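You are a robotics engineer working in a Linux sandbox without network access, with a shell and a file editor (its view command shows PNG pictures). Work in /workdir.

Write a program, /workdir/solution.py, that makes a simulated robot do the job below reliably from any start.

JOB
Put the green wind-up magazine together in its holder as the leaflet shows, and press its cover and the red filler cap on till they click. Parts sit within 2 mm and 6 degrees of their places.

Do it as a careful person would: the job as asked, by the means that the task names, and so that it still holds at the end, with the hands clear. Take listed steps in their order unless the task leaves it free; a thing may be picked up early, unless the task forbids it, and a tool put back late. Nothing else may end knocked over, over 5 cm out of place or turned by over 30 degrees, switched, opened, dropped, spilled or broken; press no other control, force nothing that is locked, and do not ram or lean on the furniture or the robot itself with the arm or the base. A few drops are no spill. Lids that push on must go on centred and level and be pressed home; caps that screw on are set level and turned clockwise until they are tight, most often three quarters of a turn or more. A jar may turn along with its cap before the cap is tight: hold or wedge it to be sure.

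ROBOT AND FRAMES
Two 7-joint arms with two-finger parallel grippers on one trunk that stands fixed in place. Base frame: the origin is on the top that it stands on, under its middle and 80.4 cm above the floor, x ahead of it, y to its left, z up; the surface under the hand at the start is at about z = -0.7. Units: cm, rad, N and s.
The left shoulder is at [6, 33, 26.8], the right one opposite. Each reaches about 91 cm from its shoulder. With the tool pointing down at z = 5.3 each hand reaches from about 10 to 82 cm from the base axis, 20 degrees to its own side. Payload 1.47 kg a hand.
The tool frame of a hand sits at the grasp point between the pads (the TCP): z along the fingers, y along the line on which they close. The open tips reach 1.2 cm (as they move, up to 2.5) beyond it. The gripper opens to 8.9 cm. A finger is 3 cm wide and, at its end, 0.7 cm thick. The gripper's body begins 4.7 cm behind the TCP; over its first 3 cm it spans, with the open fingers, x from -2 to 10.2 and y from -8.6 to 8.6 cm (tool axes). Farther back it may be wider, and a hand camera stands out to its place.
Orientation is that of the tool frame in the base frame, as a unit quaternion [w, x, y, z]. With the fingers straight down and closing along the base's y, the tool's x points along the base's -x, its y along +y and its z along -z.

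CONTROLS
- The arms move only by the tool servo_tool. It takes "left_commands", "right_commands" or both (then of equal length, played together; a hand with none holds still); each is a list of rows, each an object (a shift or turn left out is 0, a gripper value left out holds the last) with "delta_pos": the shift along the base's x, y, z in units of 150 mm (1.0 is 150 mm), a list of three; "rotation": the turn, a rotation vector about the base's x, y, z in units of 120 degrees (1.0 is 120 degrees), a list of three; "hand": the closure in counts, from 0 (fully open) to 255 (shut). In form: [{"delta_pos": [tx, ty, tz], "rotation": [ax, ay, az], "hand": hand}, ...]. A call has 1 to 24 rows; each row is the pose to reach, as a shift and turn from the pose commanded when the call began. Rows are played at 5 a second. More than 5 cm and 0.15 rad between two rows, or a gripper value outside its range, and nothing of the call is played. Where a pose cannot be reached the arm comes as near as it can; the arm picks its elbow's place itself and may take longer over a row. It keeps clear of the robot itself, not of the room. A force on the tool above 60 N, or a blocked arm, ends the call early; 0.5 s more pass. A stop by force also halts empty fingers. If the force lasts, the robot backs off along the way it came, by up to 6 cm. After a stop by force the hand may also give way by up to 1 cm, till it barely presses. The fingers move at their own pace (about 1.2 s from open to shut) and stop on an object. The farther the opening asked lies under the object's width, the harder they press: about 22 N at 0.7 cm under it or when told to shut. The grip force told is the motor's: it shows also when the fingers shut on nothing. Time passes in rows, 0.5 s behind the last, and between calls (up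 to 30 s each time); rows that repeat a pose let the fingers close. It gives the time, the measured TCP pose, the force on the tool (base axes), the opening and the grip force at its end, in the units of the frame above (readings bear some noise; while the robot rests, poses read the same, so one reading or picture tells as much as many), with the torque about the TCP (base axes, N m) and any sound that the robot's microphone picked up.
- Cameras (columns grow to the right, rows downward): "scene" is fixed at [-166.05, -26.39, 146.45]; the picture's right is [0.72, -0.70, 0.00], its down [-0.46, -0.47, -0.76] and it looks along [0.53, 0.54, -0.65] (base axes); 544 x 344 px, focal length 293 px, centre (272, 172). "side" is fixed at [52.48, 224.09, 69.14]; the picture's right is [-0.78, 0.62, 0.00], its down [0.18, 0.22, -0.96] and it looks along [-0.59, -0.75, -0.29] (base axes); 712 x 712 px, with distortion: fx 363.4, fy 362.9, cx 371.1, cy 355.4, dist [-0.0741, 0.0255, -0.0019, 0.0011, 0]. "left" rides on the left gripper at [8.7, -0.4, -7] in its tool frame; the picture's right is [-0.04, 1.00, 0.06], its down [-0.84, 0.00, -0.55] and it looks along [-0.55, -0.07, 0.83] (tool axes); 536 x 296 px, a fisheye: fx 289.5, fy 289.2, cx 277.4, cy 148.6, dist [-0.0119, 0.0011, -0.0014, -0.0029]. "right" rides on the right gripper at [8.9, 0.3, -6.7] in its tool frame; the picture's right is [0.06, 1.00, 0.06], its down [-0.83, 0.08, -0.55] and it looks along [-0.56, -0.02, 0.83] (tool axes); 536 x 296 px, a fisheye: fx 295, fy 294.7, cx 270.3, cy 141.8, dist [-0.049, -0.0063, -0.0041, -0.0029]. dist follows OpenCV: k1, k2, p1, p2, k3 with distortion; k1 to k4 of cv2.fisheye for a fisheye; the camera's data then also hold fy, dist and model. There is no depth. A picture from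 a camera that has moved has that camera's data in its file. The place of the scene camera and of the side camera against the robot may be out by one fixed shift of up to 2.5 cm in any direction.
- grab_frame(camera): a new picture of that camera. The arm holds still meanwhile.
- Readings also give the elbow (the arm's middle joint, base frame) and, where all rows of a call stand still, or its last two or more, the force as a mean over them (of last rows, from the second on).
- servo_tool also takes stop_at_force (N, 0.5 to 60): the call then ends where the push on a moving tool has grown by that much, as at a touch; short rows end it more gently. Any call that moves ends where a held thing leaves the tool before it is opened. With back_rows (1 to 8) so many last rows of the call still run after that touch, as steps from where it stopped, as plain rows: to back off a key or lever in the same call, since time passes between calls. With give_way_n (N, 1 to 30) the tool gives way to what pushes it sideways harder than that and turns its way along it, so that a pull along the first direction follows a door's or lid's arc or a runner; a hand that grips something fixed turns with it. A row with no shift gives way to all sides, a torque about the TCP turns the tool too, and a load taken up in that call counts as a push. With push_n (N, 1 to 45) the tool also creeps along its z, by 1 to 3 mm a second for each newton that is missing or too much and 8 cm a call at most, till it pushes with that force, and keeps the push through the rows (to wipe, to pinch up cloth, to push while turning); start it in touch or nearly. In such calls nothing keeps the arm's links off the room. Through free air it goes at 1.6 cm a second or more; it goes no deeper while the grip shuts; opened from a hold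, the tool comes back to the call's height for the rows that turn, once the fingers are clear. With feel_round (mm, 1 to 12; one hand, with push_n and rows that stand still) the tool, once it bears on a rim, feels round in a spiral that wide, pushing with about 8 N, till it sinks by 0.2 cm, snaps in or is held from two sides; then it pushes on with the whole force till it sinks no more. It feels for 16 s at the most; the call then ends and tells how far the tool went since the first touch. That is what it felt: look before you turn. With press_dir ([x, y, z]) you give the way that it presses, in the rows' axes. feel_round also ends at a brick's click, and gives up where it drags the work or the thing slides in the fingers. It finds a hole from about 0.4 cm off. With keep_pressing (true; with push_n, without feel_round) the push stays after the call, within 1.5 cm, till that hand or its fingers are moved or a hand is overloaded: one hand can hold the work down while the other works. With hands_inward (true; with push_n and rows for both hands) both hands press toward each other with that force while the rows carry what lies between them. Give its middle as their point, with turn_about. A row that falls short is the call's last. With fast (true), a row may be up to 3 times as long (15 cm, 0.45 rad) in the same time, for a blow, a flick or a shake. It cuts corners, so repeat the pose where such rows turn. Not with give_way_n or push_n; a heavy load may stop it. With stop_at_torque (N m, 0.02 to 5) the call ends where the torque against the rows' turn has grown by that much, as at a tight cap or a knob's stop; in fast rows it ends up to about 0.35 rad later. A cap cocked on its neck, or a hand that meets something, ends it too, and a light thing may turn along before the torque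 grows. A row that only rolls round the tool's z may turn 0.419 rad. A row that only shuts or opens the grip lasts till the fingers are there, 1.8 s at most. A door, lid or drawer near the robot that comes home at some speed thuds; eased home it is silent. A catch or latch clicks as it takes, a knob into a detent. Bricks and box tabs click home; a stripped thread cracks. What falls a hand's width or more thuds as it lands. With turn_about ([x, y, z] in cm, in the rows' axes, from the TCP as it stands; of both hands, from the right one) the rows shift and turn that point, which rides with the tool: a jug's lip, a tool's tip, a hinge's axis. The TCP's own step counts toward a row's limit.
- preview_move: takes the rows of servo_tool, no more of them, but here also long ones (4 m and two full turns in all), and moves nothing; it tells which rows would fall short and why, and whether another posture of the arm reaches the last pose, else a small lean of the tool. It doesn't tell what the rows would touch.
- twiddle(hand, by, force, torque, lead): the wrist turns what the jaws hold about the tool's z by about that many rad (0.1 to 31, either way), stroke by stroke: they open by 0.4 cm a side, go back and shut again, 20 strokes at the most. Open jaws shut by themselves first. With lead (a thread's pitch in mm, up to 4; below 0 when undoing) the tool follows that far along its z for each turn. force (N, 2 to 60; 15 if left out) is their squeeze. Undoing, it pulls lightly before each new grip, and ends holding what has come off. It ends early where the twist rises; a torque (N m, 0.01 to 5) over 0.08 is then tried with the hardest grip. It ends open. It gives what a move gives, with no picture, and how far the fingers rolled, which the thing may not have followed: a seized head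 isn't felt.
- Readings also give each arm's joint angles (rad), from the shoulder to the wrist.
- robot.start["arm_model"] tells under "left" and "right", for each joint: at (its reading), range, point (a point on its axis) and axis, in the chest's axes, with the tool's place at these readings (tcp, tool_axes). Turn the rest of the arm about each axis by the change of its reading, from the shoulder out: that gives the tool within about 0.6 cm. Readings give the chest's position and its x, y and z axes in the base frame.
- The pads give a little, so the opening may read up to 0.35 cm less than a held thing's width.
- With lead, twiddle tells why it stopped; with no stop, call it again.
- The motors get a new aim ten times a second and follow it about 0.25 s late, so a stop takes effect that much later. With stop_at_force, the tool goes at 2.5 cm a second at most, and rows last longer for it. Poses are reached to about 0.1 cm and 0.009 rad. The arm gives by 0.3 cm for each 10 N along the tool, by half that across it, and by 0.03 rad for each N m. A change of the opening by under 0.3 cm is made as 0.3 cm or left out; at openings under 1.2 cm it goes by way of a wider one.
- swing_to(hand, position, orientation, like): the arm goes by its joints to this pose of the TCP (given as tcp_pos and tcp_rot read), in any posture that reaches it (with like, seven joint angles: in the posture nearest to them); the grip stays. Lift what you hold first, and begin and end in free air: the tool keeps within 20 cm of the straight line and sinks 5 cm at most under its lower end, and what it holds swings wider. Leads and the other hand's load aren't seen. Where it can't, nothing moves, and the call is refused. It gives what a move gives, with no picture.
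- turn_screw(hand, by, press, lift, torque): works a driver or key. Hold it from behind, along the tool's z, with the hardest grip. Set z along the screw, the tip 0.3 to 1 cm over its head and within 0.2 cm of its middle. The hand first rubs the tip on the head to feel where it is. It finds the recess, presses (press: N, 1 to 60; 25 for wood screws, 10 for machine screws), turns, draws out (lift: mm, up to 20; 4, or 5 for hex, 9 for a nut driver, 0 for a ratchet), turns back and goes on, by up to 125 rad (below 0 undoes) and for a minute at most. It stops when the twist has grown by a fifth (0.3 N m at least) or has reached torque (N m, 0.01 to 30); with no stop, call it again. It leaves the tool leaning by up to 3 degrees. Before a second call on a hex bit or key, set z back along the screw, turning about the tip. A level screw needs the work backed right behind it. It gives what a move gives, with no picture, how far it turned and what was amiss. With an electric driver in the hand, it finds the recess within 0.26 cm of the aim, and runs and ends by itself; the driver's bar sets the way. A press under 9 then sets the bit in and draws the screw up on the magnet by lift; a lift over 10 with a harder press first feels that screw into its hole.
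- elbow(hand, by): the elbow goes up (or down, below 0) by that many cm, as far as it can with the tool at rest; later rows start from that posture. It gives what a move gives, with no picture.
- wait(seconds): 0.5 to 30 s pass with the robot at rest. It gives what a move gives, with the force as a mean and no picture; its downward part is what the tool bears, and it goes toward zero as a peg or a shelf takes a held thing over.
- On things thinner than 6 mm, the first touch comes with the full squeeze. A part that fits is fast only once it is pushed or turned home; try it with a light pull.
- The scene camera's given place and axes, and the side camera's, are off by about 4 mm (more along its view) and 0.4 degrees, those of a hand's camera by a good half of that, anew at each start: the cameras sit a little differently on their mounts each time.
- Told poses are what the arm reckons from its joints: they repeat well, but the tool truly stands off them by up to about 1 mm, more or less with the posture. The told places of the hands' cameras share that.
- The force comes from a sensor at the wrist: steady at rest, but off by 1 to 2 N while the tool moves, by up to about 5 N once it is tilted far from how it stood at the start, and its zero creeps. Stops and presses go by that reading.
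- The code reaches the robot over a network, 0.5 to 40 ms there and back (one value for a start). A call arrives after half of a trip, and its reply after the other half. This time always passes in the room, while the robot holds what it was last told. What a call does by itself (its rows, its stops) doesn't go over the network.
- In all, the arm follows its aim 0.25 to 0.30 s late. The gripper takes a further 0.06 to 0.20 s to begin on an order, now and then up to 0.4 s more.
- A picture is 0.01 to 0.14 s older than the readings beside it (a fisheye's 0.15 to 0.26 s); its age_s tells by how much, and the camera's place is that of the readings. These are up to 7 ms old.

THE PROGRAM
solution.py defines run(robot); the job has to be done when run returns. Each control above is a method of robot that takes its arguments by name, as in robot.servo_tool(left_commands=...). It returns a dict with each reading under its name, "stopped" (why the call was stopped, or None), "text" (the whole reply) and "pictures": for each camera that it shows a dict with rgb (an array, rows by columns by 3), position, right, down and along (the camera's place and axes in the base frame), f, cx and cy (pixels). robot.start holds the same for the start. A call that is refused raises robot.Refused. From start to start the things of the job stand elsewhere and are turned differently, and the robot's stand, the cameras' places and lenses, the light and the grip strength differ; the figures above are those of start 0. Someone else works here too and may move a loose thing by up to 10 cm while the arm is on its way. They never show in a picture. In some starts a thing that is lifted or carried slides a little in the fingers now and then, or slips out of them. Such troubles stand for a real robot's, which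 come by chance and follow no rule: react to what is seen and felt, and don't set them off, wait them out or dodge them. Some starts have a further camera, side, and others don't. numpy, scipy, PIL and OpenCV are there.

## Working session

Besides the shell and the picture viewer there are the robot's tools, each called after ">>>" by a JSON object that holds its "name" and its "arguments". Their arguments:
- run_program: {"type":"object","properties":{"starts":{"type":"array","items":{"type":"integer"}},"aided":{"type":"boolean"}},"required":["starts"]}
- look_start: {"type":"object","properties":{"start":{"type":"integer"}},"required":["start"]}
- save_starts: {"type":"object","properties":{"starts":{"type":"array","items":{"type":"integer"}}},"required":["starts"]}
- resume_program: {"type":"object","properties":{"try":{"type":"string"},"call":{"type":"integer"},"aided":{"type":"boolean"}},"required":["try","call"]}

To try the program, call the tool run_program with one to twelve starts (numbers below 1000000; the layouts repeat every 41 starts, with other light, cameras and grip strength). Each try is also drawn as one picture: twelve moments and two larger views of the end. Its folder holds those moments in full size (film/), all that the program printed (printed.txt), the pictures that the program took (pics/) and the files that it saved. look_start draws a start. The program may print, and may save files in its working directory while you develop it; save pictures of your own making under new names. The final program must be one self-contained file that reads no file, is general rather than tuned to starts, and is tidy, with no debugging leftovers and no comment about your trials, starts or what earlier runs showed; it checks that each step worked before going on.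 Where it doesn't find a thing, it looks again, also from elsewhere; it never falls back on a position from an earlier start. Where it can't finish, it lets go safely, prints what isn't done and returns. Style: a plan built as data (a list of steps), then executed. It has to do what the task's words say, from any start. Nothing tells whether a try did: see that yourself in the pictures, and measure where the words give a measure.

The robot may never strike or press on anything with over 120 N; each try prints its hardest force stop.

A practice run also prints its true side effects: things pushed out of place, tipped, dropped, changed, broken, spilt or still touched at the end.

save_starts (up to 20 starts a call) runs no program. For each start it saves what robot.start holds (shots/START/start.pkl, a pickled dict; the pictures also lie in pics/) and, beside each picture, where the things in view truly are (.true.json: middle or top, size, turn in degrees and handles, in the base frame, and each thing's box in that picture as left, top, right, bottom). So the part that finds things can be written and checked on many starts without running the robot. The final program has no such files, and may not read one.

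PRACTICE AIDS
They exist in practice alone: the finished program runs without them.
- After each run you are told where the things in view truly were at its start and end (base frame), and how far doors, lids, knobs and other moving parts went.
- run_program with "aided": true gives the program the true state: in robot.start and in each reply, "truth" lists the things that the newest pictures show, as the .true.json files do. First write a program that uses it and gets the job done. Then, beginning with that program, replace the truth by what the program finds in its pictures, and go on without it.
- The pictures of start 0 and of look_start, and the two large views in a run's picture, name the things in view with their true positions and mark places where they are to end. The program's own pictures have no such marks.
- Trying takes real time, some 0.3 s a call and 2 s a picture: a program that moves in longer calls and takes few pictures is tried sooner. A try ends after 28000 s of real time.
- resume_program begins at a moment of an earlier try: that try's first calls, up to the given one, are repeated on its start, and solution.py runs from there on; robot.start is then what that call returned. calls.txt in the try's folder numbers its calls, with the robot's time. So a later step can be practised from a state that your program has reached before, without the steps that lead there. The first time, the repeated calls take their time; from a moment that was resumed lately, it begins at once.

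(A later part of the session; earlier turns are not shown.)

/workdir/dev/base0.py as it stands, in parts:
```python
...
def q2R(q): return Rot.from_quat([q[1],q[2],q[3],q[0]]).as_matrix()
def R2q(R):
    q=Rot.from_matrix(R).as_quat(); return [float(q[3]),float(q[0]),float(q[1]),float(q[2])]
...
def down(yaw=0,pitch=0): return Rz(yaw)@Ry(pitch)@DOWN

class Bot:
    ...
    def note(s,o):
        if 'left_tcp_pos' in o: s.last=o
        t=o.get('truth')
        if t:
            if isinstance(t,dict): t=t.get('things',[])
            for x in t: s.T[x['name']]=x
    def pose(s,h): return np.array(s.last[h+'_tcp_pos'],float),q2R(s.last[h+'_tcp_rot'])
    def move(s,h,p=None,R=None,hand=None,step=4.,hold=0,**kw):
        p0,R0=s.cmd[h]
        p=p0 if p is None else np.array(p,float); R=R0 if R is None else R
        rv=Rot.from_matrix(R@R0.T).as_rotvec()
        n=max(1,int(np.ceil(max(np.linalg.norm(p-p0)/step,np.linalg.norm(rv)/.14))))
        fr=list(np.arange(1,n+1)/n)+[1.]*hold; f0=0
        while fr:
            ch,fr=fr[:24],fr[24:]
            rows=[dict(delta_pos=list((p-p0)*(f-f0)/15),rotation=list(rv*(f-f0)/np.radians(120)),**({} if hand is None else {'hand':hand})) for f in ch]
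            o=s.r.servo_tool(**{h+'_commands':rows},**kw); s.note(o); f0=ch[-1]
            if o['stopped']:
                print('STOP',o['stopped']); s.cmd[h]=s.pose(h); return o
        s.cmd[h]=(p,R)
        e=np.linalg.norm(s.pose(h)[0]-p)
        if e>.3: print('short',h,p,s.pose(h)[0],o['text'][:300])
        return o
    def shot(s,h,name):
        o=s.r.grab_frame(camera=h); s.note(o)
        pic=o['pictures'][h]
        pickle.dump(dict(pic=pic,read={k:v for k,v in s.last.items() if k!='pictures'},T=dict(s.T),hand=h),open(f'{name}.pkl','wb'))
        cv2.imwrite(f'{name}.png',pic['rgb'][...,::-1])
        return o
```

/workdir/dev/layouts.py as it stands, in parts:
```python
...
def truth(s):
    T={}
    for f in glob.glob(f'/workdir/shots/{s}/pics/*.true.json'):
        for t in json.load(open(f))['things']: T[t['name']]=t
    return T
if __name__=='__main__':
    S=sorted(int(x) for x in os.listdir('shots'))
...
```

```bash
cd /workdir && cat > dev/mont.py <<'E'
import sys,cv2,numpy as np
def mont(ims,cols,out,labels=None):
    H=max(i.shape[0] for i in ims);W=max(i.shape[1] for i in ims)
    t=[]
    for k,i in enumerate(ims):
        if i.ndim==2: i=cv2.cvtColor(i,cv2.COLOR_GRAY2BGR)
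        c=np.zeros((H,W,3),np.uint8);c[:i.shape[0],:i.shape[1]]=i
        if labels: cv2.putText(c,str(labels[k]),(3,14),0,.45,(0,255,255),1)
        t.append(c)
    while len(t)%cols:t.append(t[0]*0)
    cv2.imwrite(out,np.vstack([np.hstack(t[r:r+cols]) for r in range(0,len(t),cols)]))
if __name__=='__main__':
    out,cols,sc,rot=sys.argv[1],int(sys.argv[2]),float(sys.argv[3]),int(sys.argv[4])
    ims=[cv2.resize(cv2.imread(f),None,fx=sc,fy=sc,interpolation=cv2.INTER_CUBIC if sc>1 else cv2.INTER_AREA) for f in sys.argv[5:]]
    if rot: ims=[i[::-1,::-1] for i in ims]
    mont(ims,cols,out,['/'.join(f.split('/')[-2:])[:-4] for f in sys.argv[5:]])
E
cd runs/005_start0; python3 ../../dev/mont.py ../../dev/a.png 3 1.2 1 leaf0.png leaf1.png leaf2.png leaf5.png leaf4.png leaf3.png leaf6.png leaf7.png leaf8.png;  python3 ../../dev/mont.py ../../dev/b.png 2 1.8 1 leaf_all.png top40.png shell_top.png shell_obl.png
```

```text
(no output)
```

View /workdir/dev/a.png

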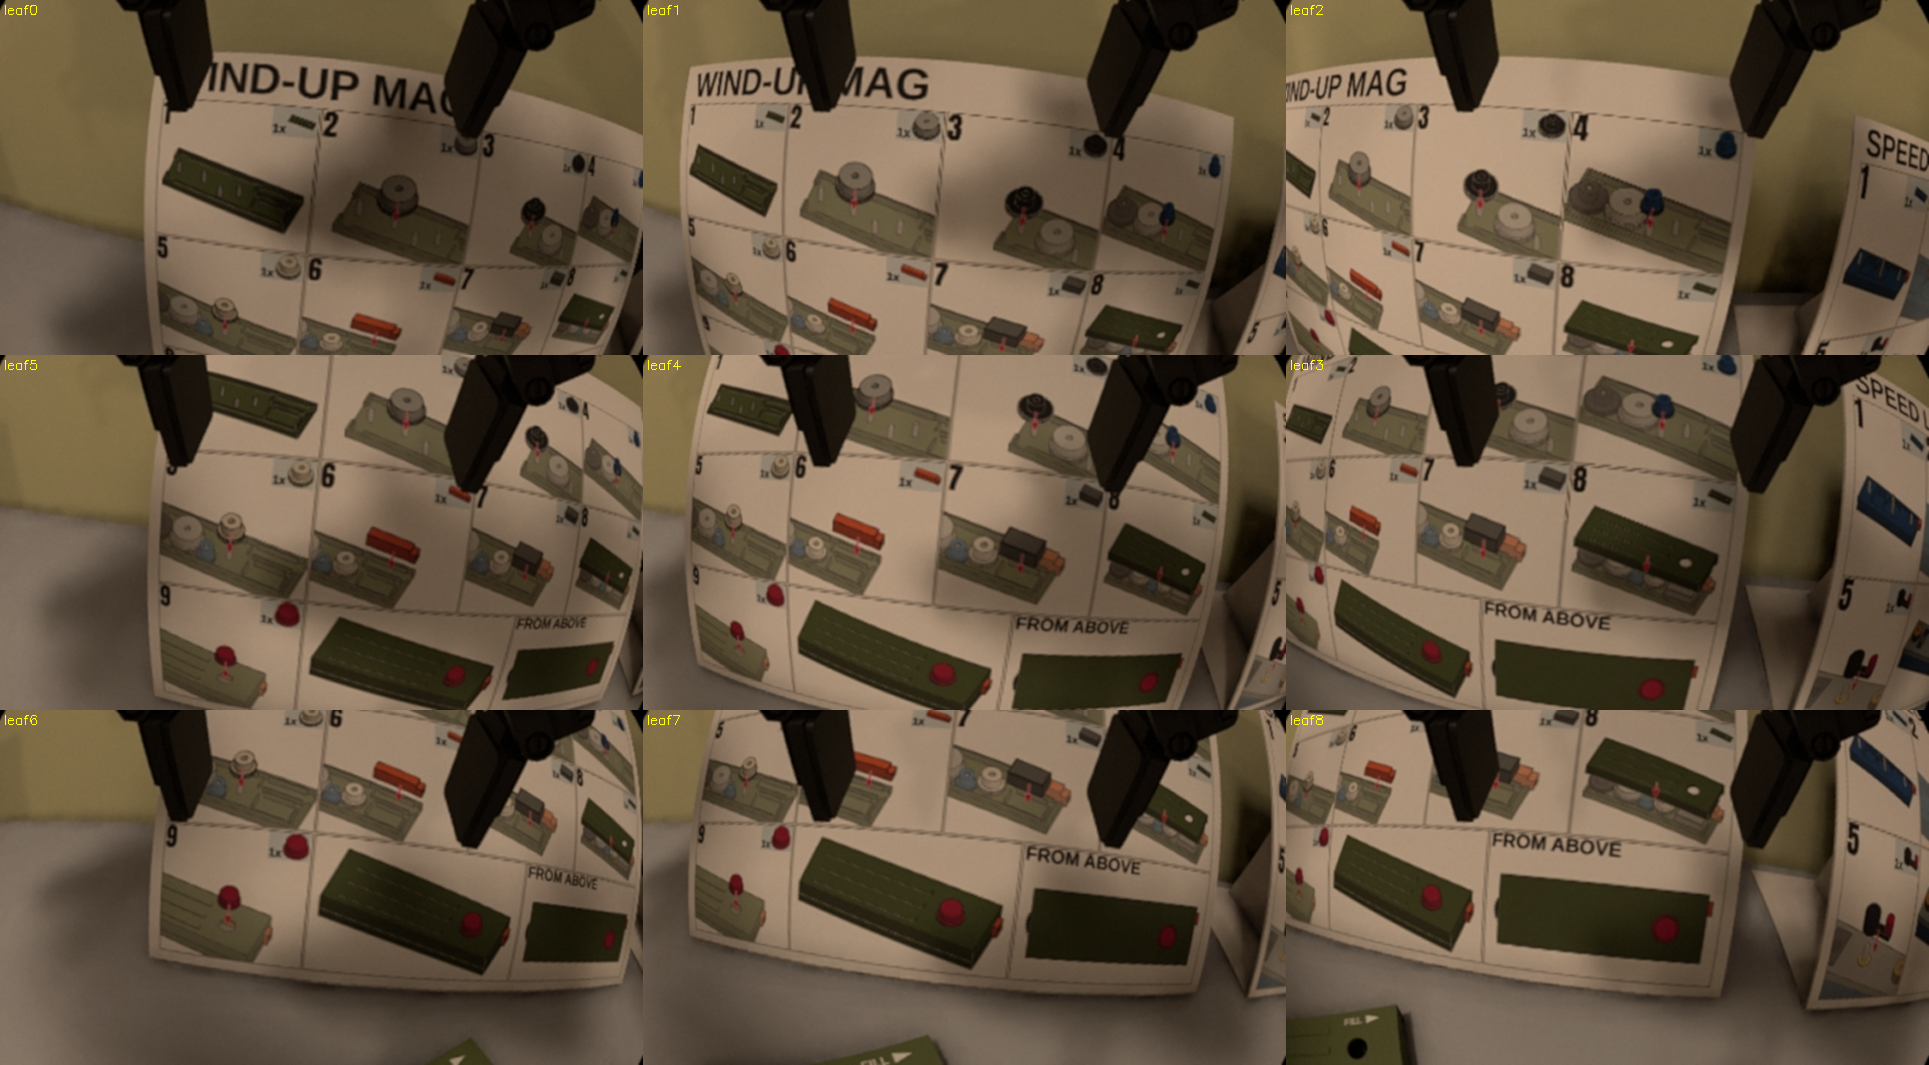

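View /workdir/dev/b.png

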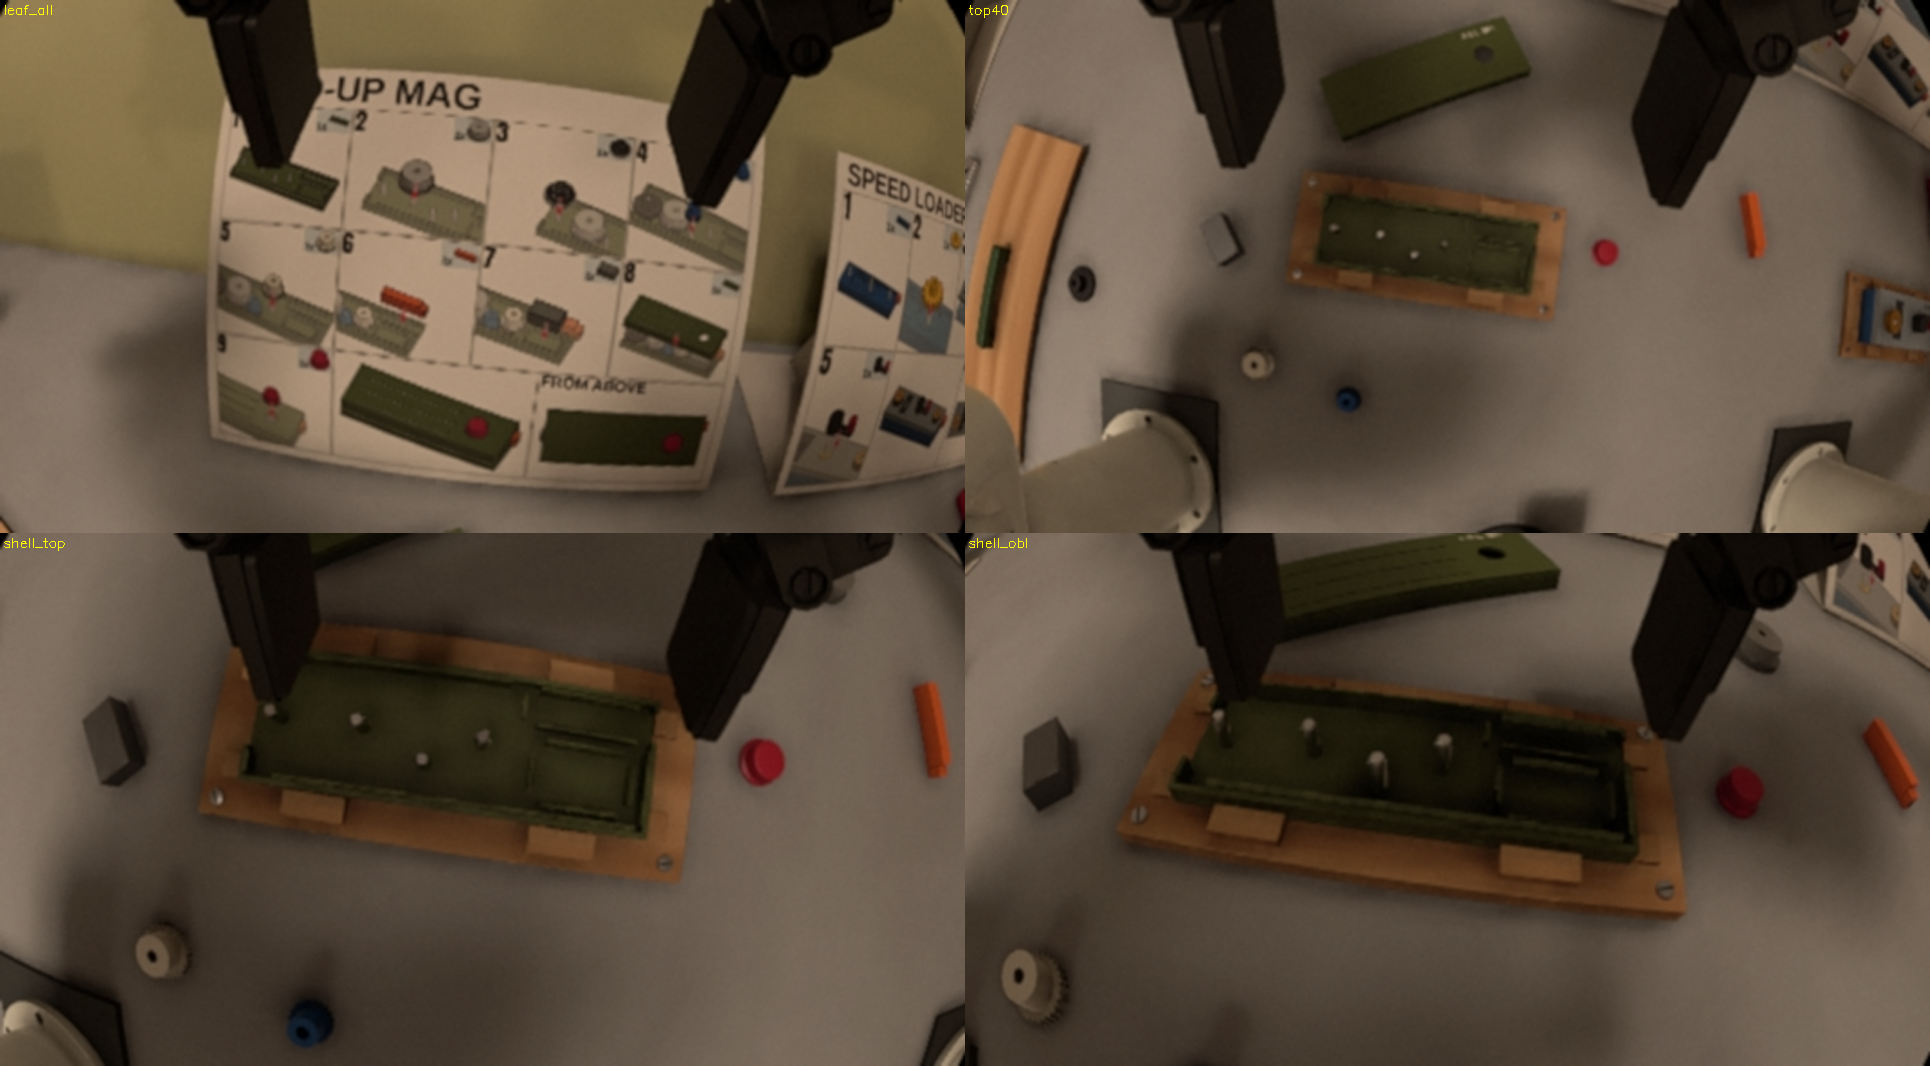

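```bash
cd /workdir && cat > dev/t1.py <<'E'
import sys;sys.path.insert(0,'/workdir/dev')
from mont import *
D='runs/005_start0/'
ims=[];L=[]
for v in('top','obl'):
  for n in('drum','cap','tube','ballast','feed','idler','winding'):
    i=cv2.imread(D+f'{n}_{v}.png')[::-1,::-1]
    i=(255*(i/255.)**.65).astype(np.uint8)
    ims.append(cv2.resize(i[85:245,185:315],None,fx=2.1,fy=2.1,interpolation=cv2.INTER_CUBIC));L.append(n)
mont(ims,7,'dev/a.png',L)
ims=[cv2.resize((255*(cv2.imread(D+f'{n}.png')[::-1,::-1]/255.)**.6).astype(np.uint8),None,fx=1.7,fy=1.7,interpolation=cv2.INTER_CUBIC) for n in('cover_top','cover_obl')]
mont(ims,2,'dev/b.png')
E
python3 dev/t1.py
```

```text
(no output)
```

View /workdir/dev/a.png

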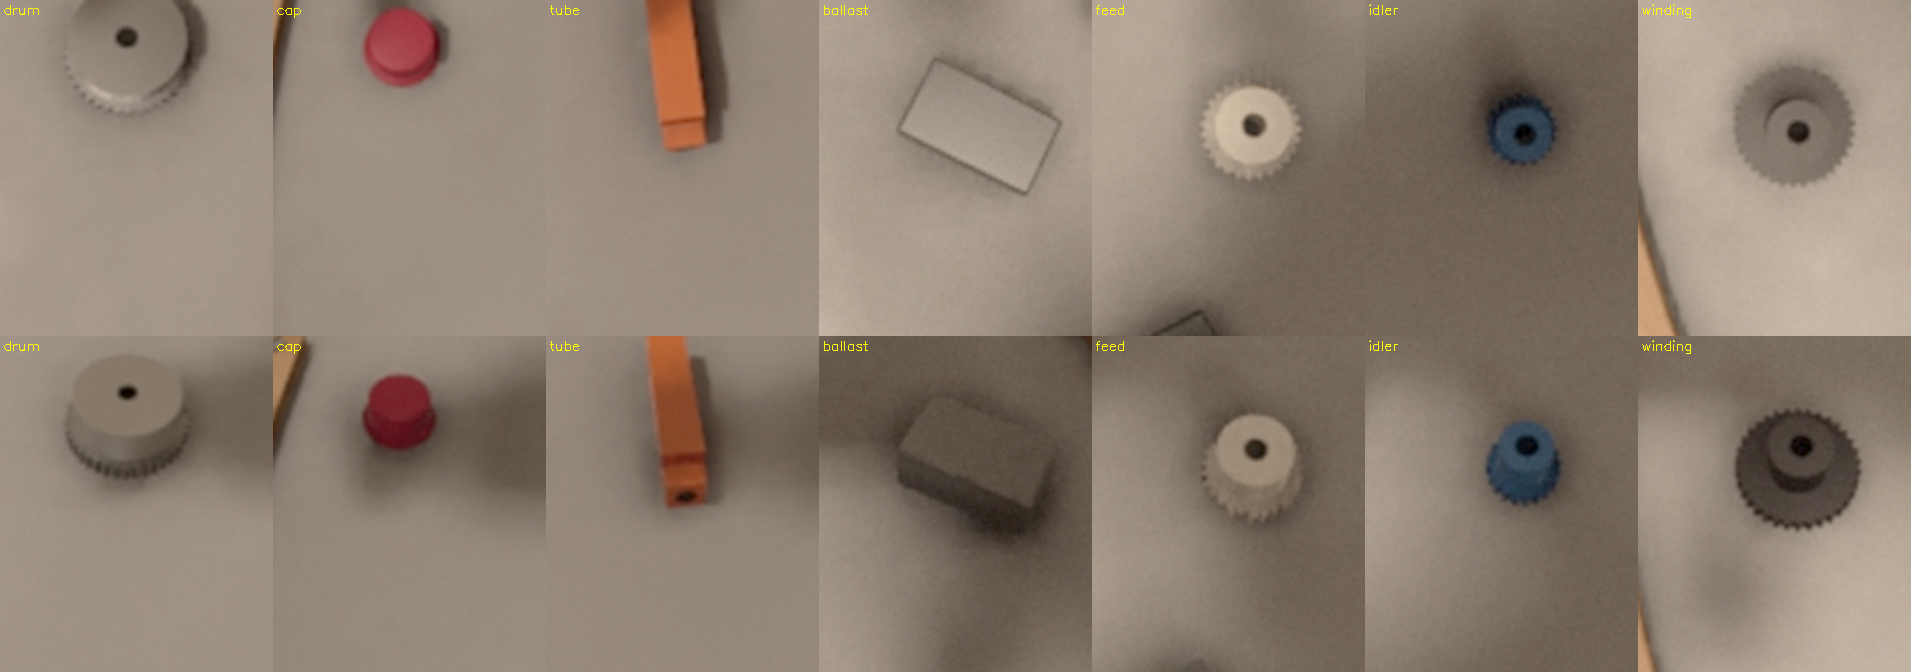

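View /workdir/dev/b.png

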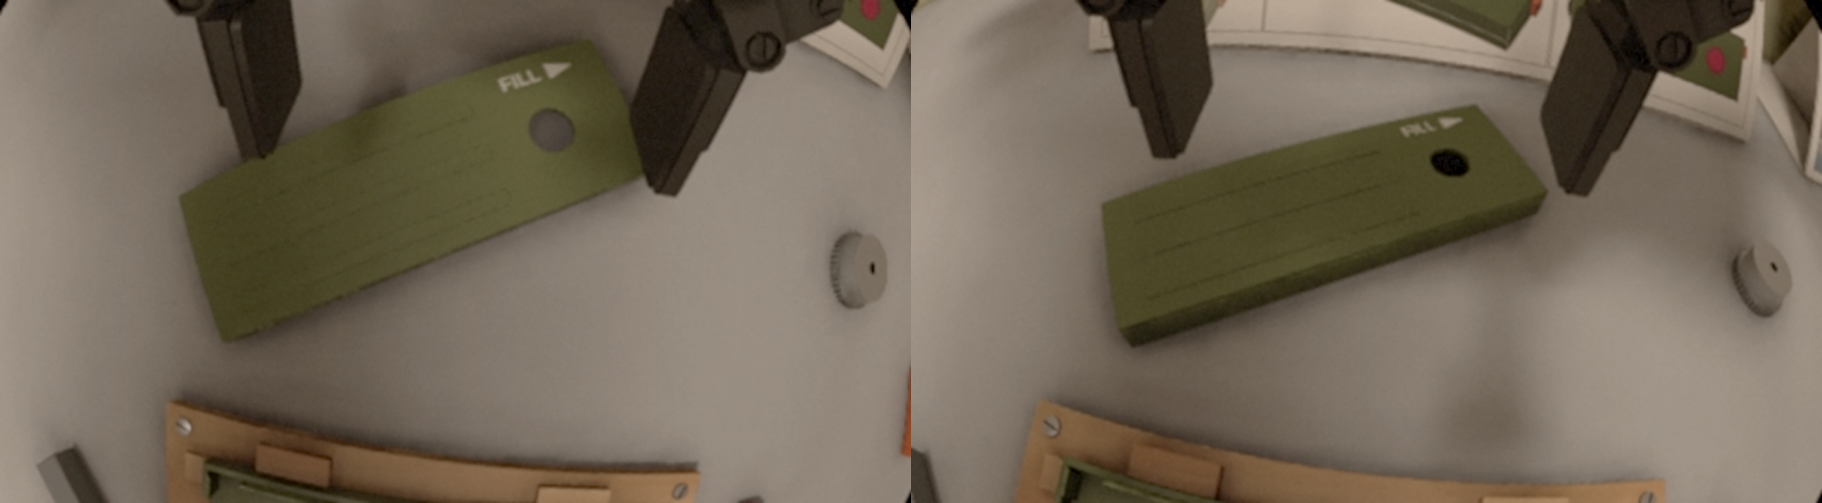

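View /workdir/runs/005_start0/film.png

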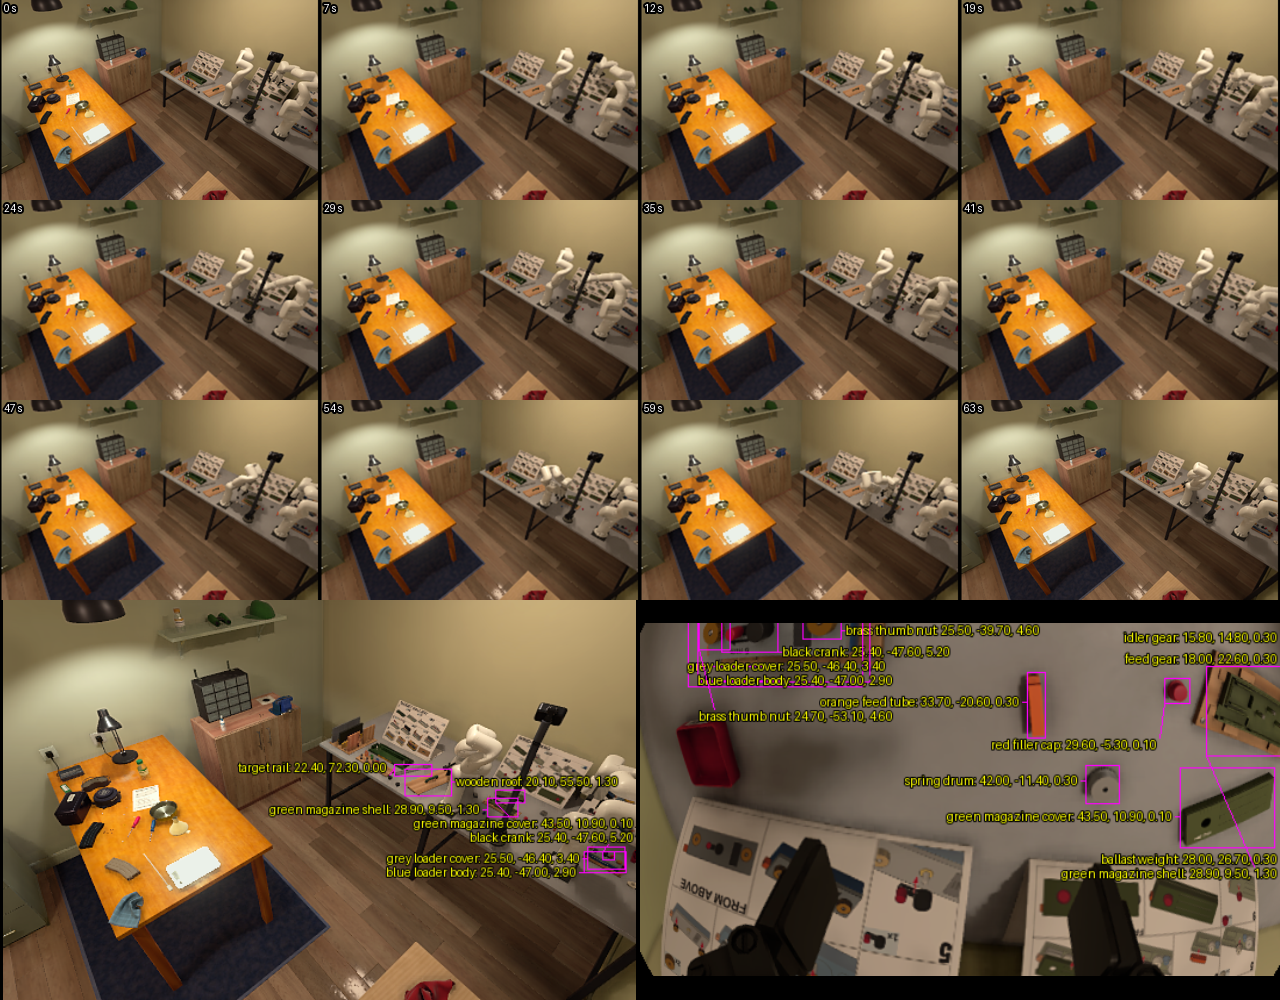

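```bash
cd /workdir
cat > dev/t1.py <<'E'
import sys;sys.path.insert(0,'/workdir/dev')
from mont import *
import pickle
S=list(range(42))
ims=[cv2.resize(pickle.load(open(f'shots/{s}/start.pkl','rb'))['pictures']['right']['rgb'][::-1,::-1,::-1],None,fx=.6,fy=.6,interpolation=cv2.INTER_AREA) for s in S]
mont(ims,6,'dev/a.png',S)
from scipy.spatial.transform import Rotation as Rot
for h in('left','right'):
  A=[]
  for s in S:
    d=pickle.load(open(f'shots/{s}/start.pkl','rb'));q=d[h+'_tcp_rot'];R=Rot.from_quat(q[1:]+q[:1]).as_matrix();c=d['pictures'][h]
    A.append(np.r_[R.T@(c['position']-d[h+'_tcp_pos']),R.T@c['along'],c['f'],c['cx'],c['cy'],c['dist'],d[h+'_opening']])
  np.set_printoptions(precision=3,suppress=True,linewidth=200);print(np.min(A,0));print(np.max(A,0))
for s in (0,4,7,12,27,29,31): 
    d=pickle.load(open(f'shots/{s}/start.pkl','rb'));print(s,d['left_tcp_rot'],d['left_joint angles'],d['right_tcp_rot'],d['right_joint angles'],d['pictures']['scene']['position'])
E
python3 dev/t1.py
```

```text
[  8.23   -0.648  -7.111  -0.584  -0.068   0.811 270.5   253.7   139.8    -0.083  -0.024  -0.007  -0.003   8.87 ]
[  9.281   0.49   -6.46   -0.445   0.068   0.894 310.1   282.5   156.9     0.008   0.004   0.002  -0.001   8.9  ]
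[  8.43   -0.682  -7.07   -0.585  -0.064   0.811 265.    251.9   141.2    -0.071  -0.03   -0.007  -0.004   8.87 ]
[  9.45    0.48   -6.4    -0.442   0.06    0.897 306.7   284.1   156.2     0.006   0.009   0.003  -0.001   8.9  ]
0 [0.0, 0.001, 1.0, 0.001] [-1.461, -0.311, 1.115, 1.986, 0.286, 1.307, 2.698] [0.001, 0.0, 1.0, 0.0] [0.417, 0.136, 0.281, 1.724, -0.04, 1.285, -2.435] [-166.05  -26.39  146.45]
4 [0.0, 0.0, 1.0, 0.0] [0.82, -0.19, -0.34, 2.133, -0.068, 1.189, -2.63] [0.001, -0.001, 1.0, 0.0] [1.157, -0.374, -0.702, 2.281, -0.26, 1.162, -2.548] [ 67.56  -6.01 126.85]
7 [0.0, 0.0, 1.0, 0.001] [-1.239, -0.267, -0.009, 2.059, -0.003, 1.349, 1.894] [0.0, 0.0, 1.0, 0.0] [0.541, 0.183, 0.19, 1.595, -0.035, 1.368, -2.405] [-179.52  209.77  123.54]
12 [0.0, 0.0, 1.0, 0.0] [-1.51, -0.251, -0.035, 2.211, -0.009, 1.18, 1.6] [0.0, -0.001, 1.0, 0.0] [0.731, 0.323, 0.089, 1.468, -0.03, 1.351, -2.321] [-198.92  -14.26   67.62]
27 [-0.001, 0.0, 1.0, 0.0] [0.435, -0.049, 0.108, 2.012, 0.005, 1.178, -2.602] [0.0, 0.0, 1.0, 0.0] [1.395, -0.892, -1.035, 2.243, -0.735, 1.492, -2.487] [ 55.89 -38.61 143.7 ]
29 [0.0, 0.0, 1.0, 0.001] [0.609, -0.154, 0.091, 2.054, 0.014, 1.241, -2.447] [0.001, 0.001, 1.0, 0.0] [1.836, -0.761, -1.508, 1.93, -0.784, 1.354, -2.578] [-9.52  0.32 75.74]
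31 [0.001, -0.001, 1.0, 0.0] [-1.463, -0.267, -0.079, 2.093, -0.021, 1.314, 1.609] [0.0, 0.0, 1.0, 0.0] [0.686, 0.283, 0.099, 1.621, -0.03, 1.239, -2.349] [ 38.13 171.62 148.63]
```

View /workdir/dev/a.png

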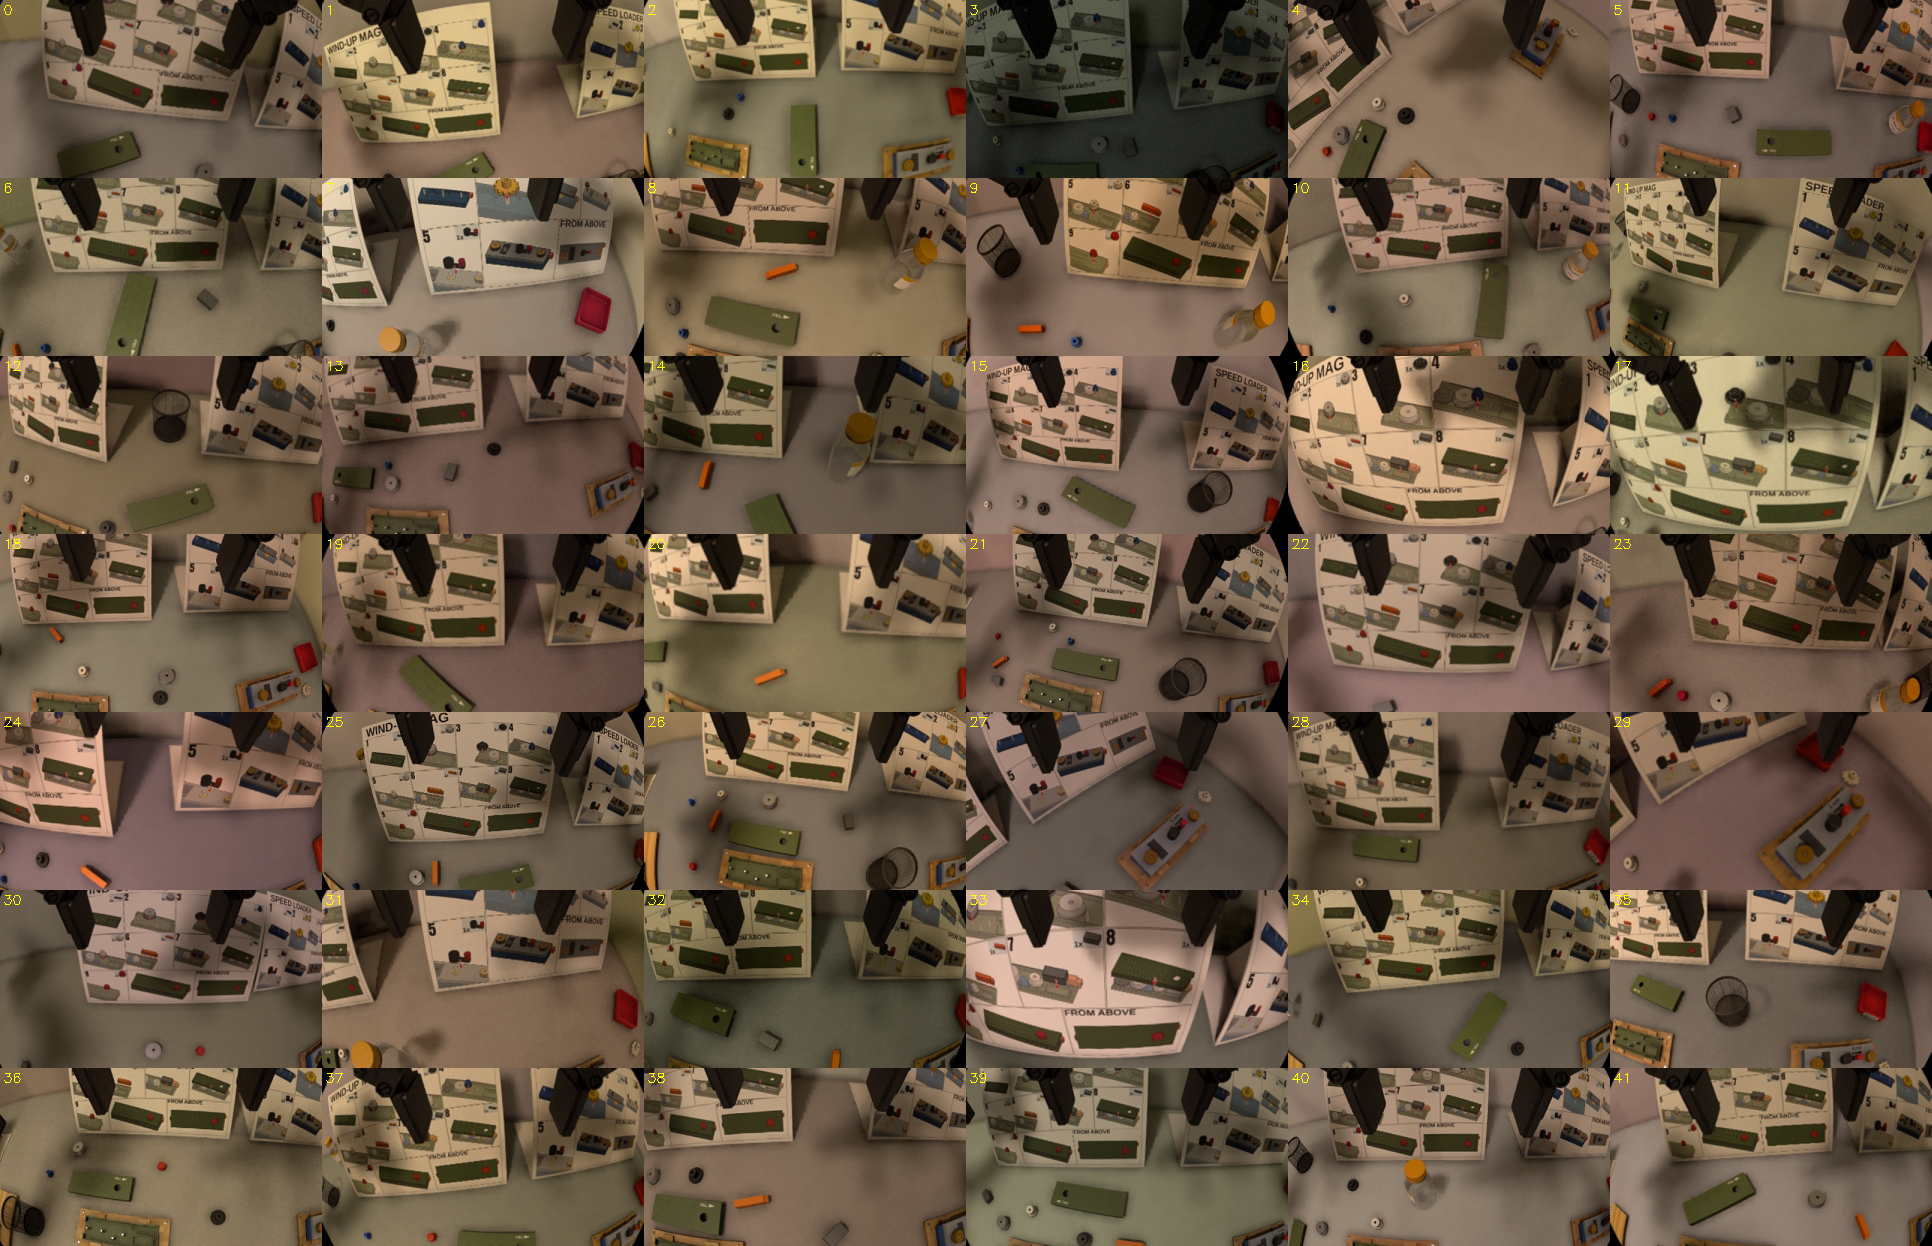

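```bash
cd /workdir && cat > dev/t1.py <<'E'
import sys;sys.path.insert(0,'/workdir/dev')
from mont import *
import pickle,os
L=[]
for s in sorted(int(x) for x in os.listdir('shots')):
    d=pickle.load(open(f'shots/{s}/start.pkl','rb'))
    for c in('scene','side'):
        if c in d['pictures']:
            p=d['pictures'][c]; v=np.array([15,5,25])-p['position']
            if v@p['along']/np.linalg.norm(v)>.85: L.append((p['f']/np.linalg.norm(v),s,c,p))
L.sort(key=lambda t:-t[0])
print([(round(a,1),s,c) for a,s,c,p in L[:12]])
ims=[]
for a,s,c,p in L[:6]:
    i=p['rgb'][...,::-1];k=min(640/i.shape[1],480/i.shape[0]);ims.append(cv2.resize(i,None,fx=k,fy=k))
mont(ims,3,'dev/a.png',[(s,c) for a,s,c,p in L[:6]])
E
python3 dev/t1.py
```

```text
[(np.float64(9.2), 30, 'side'), (np.float64(6.6), 25, 'side'), (np.float64(6.3), 14, 'side'), (np.float64(5.7), 7, 'side'), (np.float64(5.6), 22, 'side'), (np.float64(5.3), 3, 'scene'), (np.float64(5.1), 9, 'scene'), (np.float64(4.9), 30, 'scene'), (np.float64(4.8), 41, 'scene'), (np.float64(4.7), 22, 'scene'), (np.float64(4.6), 40, 'scene'), (np.float64(4.5), 34, 'scene')]
```

View /workdir/dev/a.png

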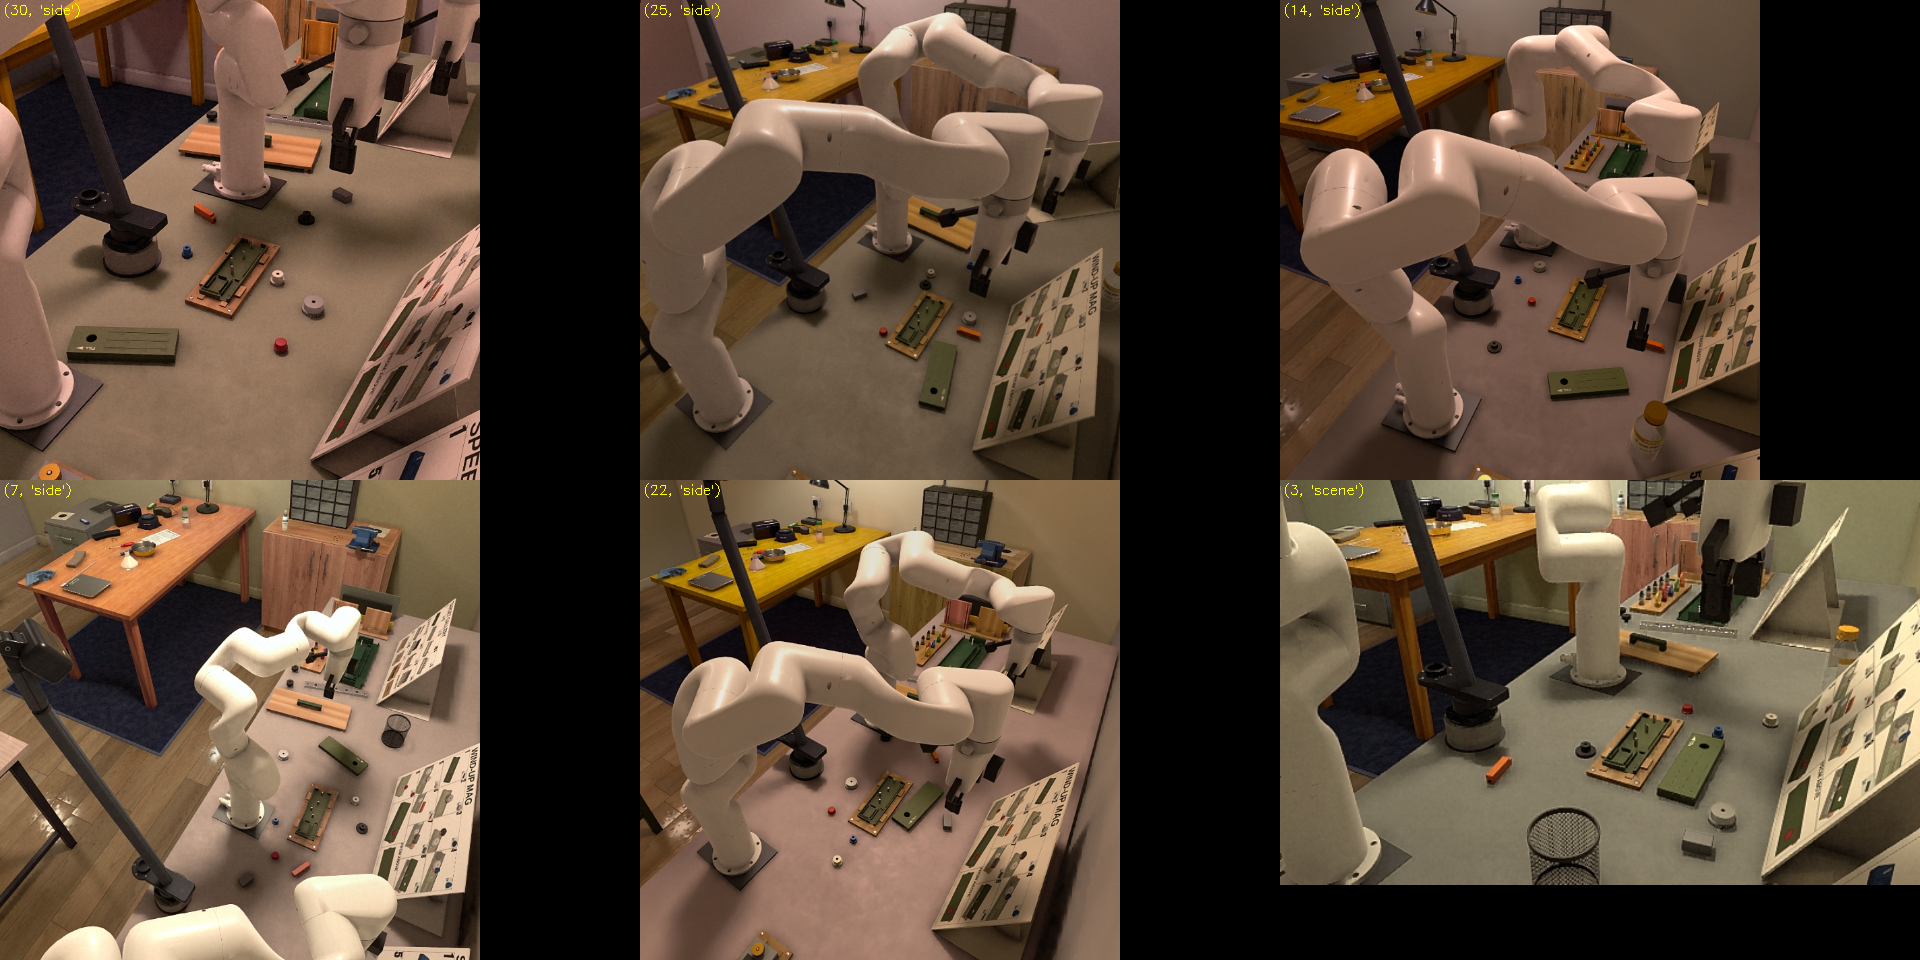

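```bash
cd /workdir && sed -i 's/        p0,R0=s.cmd\[h\]/        p0,R0=s.cmd[h]\n        if np.linalg.norm(p0-s.pose(h)[0])>.3: p0,R0=s.pose(h)/; s/,o\[.text.\]\[:300\])/,extra(o))/' dev/base0.py && cat >> dev/base0.py <<'E'
def extra(o):
    return {k:v for k,v in o.items() if k not in('text','pictures','truth') and not k.startswith(('left_','right_','chest'))}
def mounts(b):
    cam={}
    for h in('left','right'):
        st=b.r.start;p,R=np.array(st[h+'_tcp_pos']),q2R(st[h+'_tcp_rot']); c=st['pictures'][h]
        cam[h]=(R.T@(c['position']-p),R.T@c['along'])
    return cam
np.set_printoptions(precision=3,suppress=True,linewidth=200)
E
cat dev/base0.py > solution.py; cat >> solution.py <<'E'
def run(robot):
    b=Bot(robot); cam=mounts(b)
    def err(h):
        p,R=b.pose(h);return p-b.cmd[h][0],Rot.from_matrix(R@b.cmd[h][1].T).as_rotvec()
    def look(h,tgt,d,R,name):
        p=np.array(tgt)-R@cam[h][1]*d-R@cam[h][0]
        o=b.move(h,p,R,hold=2); print(name,*err(h),o[h+'_joint angles'],o[h+'_contact_force'])
        return o,b.shot(h,name)
    def prev(h,p,R):
        p0,R0=b.cmd[h];t=time.time()
        o=robot.preview_move(**{h+'_commands':[dict(delta_pos=list((np.array(p)-p0)/15),rotation=list(Rot.from_matrix(R@R0.T).as_rotvec()/np.radians(120)))]})
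        print('PREV',h,p,round(time.time()-t,2),{k:v for k,v in o.items() if k not in('truth','text')})
    prev('right',[30,0,5],down())
    prev('right',[6,25,2],down(1.8))
    prev('right',[6,0,2],down())
    prev('right',[6,-22,2],down())
    prev('right',[35,-5,2],down(-1.5))
    prev('left',[10.5,41.5,2],down(-1.5))
    b.shot('side','side0')
    b.move('right',[28,-8,12],down(0),hold=2); b.shot('side','side1');b.shot('scene','scene1')
    b.move('right',[28,-8,12],down(1.57),hold=2); b.shot('side','side2');b.shot('scene','scene2')
    for hand in(0,60,120,180,220,255):
        o=b.move('right',[28,-8,3.6],down(1.57),hand=hand,hold=7)
        b.shot('right',f'fing{hand}')
        o=b.move('right',[28,-8,-1],step=.2,stop_at_force=3)
        print(hand,o['right_opening'],o['right_grip_force'],o['right_tcp_pos'],o['right_contact_force'],extra(o))
        o=robot.wait(seconds=.5);b.note(o);print('   ',o['right_tcp_pos'],o['right_contact_force'],extra(o))
        b.move('right',[28,-8,3.6],hold=2);print('   ',*err('right'));b.cmd['right']=b.pose('right')
    print(b.T['green magazine cover'])
    b.move('right',[28,-8,12],hand=0)
    sh=np.array(b.T['green magazine shell']['centre']);k=0
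    for yaw in(1.6,2.4,3.14,3.9,4.7):
        b.move('right',sh+[3,0,12],down(yaw))
        for dy,pit in((5,0),(5,.5),(0,.25),(-5,.5),(-5,0)):
            look('right',sh+[0,dy,0],14.5 if dy else 19,down(yaw,pit),f'sh{k:02d}');k+=1
    b.move('right',[28,-8,20],down(4.7))
    o=robot.swing_to(hand='right',position=[33,-20,20],orientation=R2q(down(1.)));b.note(o);print(o['text'])
E
```

```text
(no output)
```

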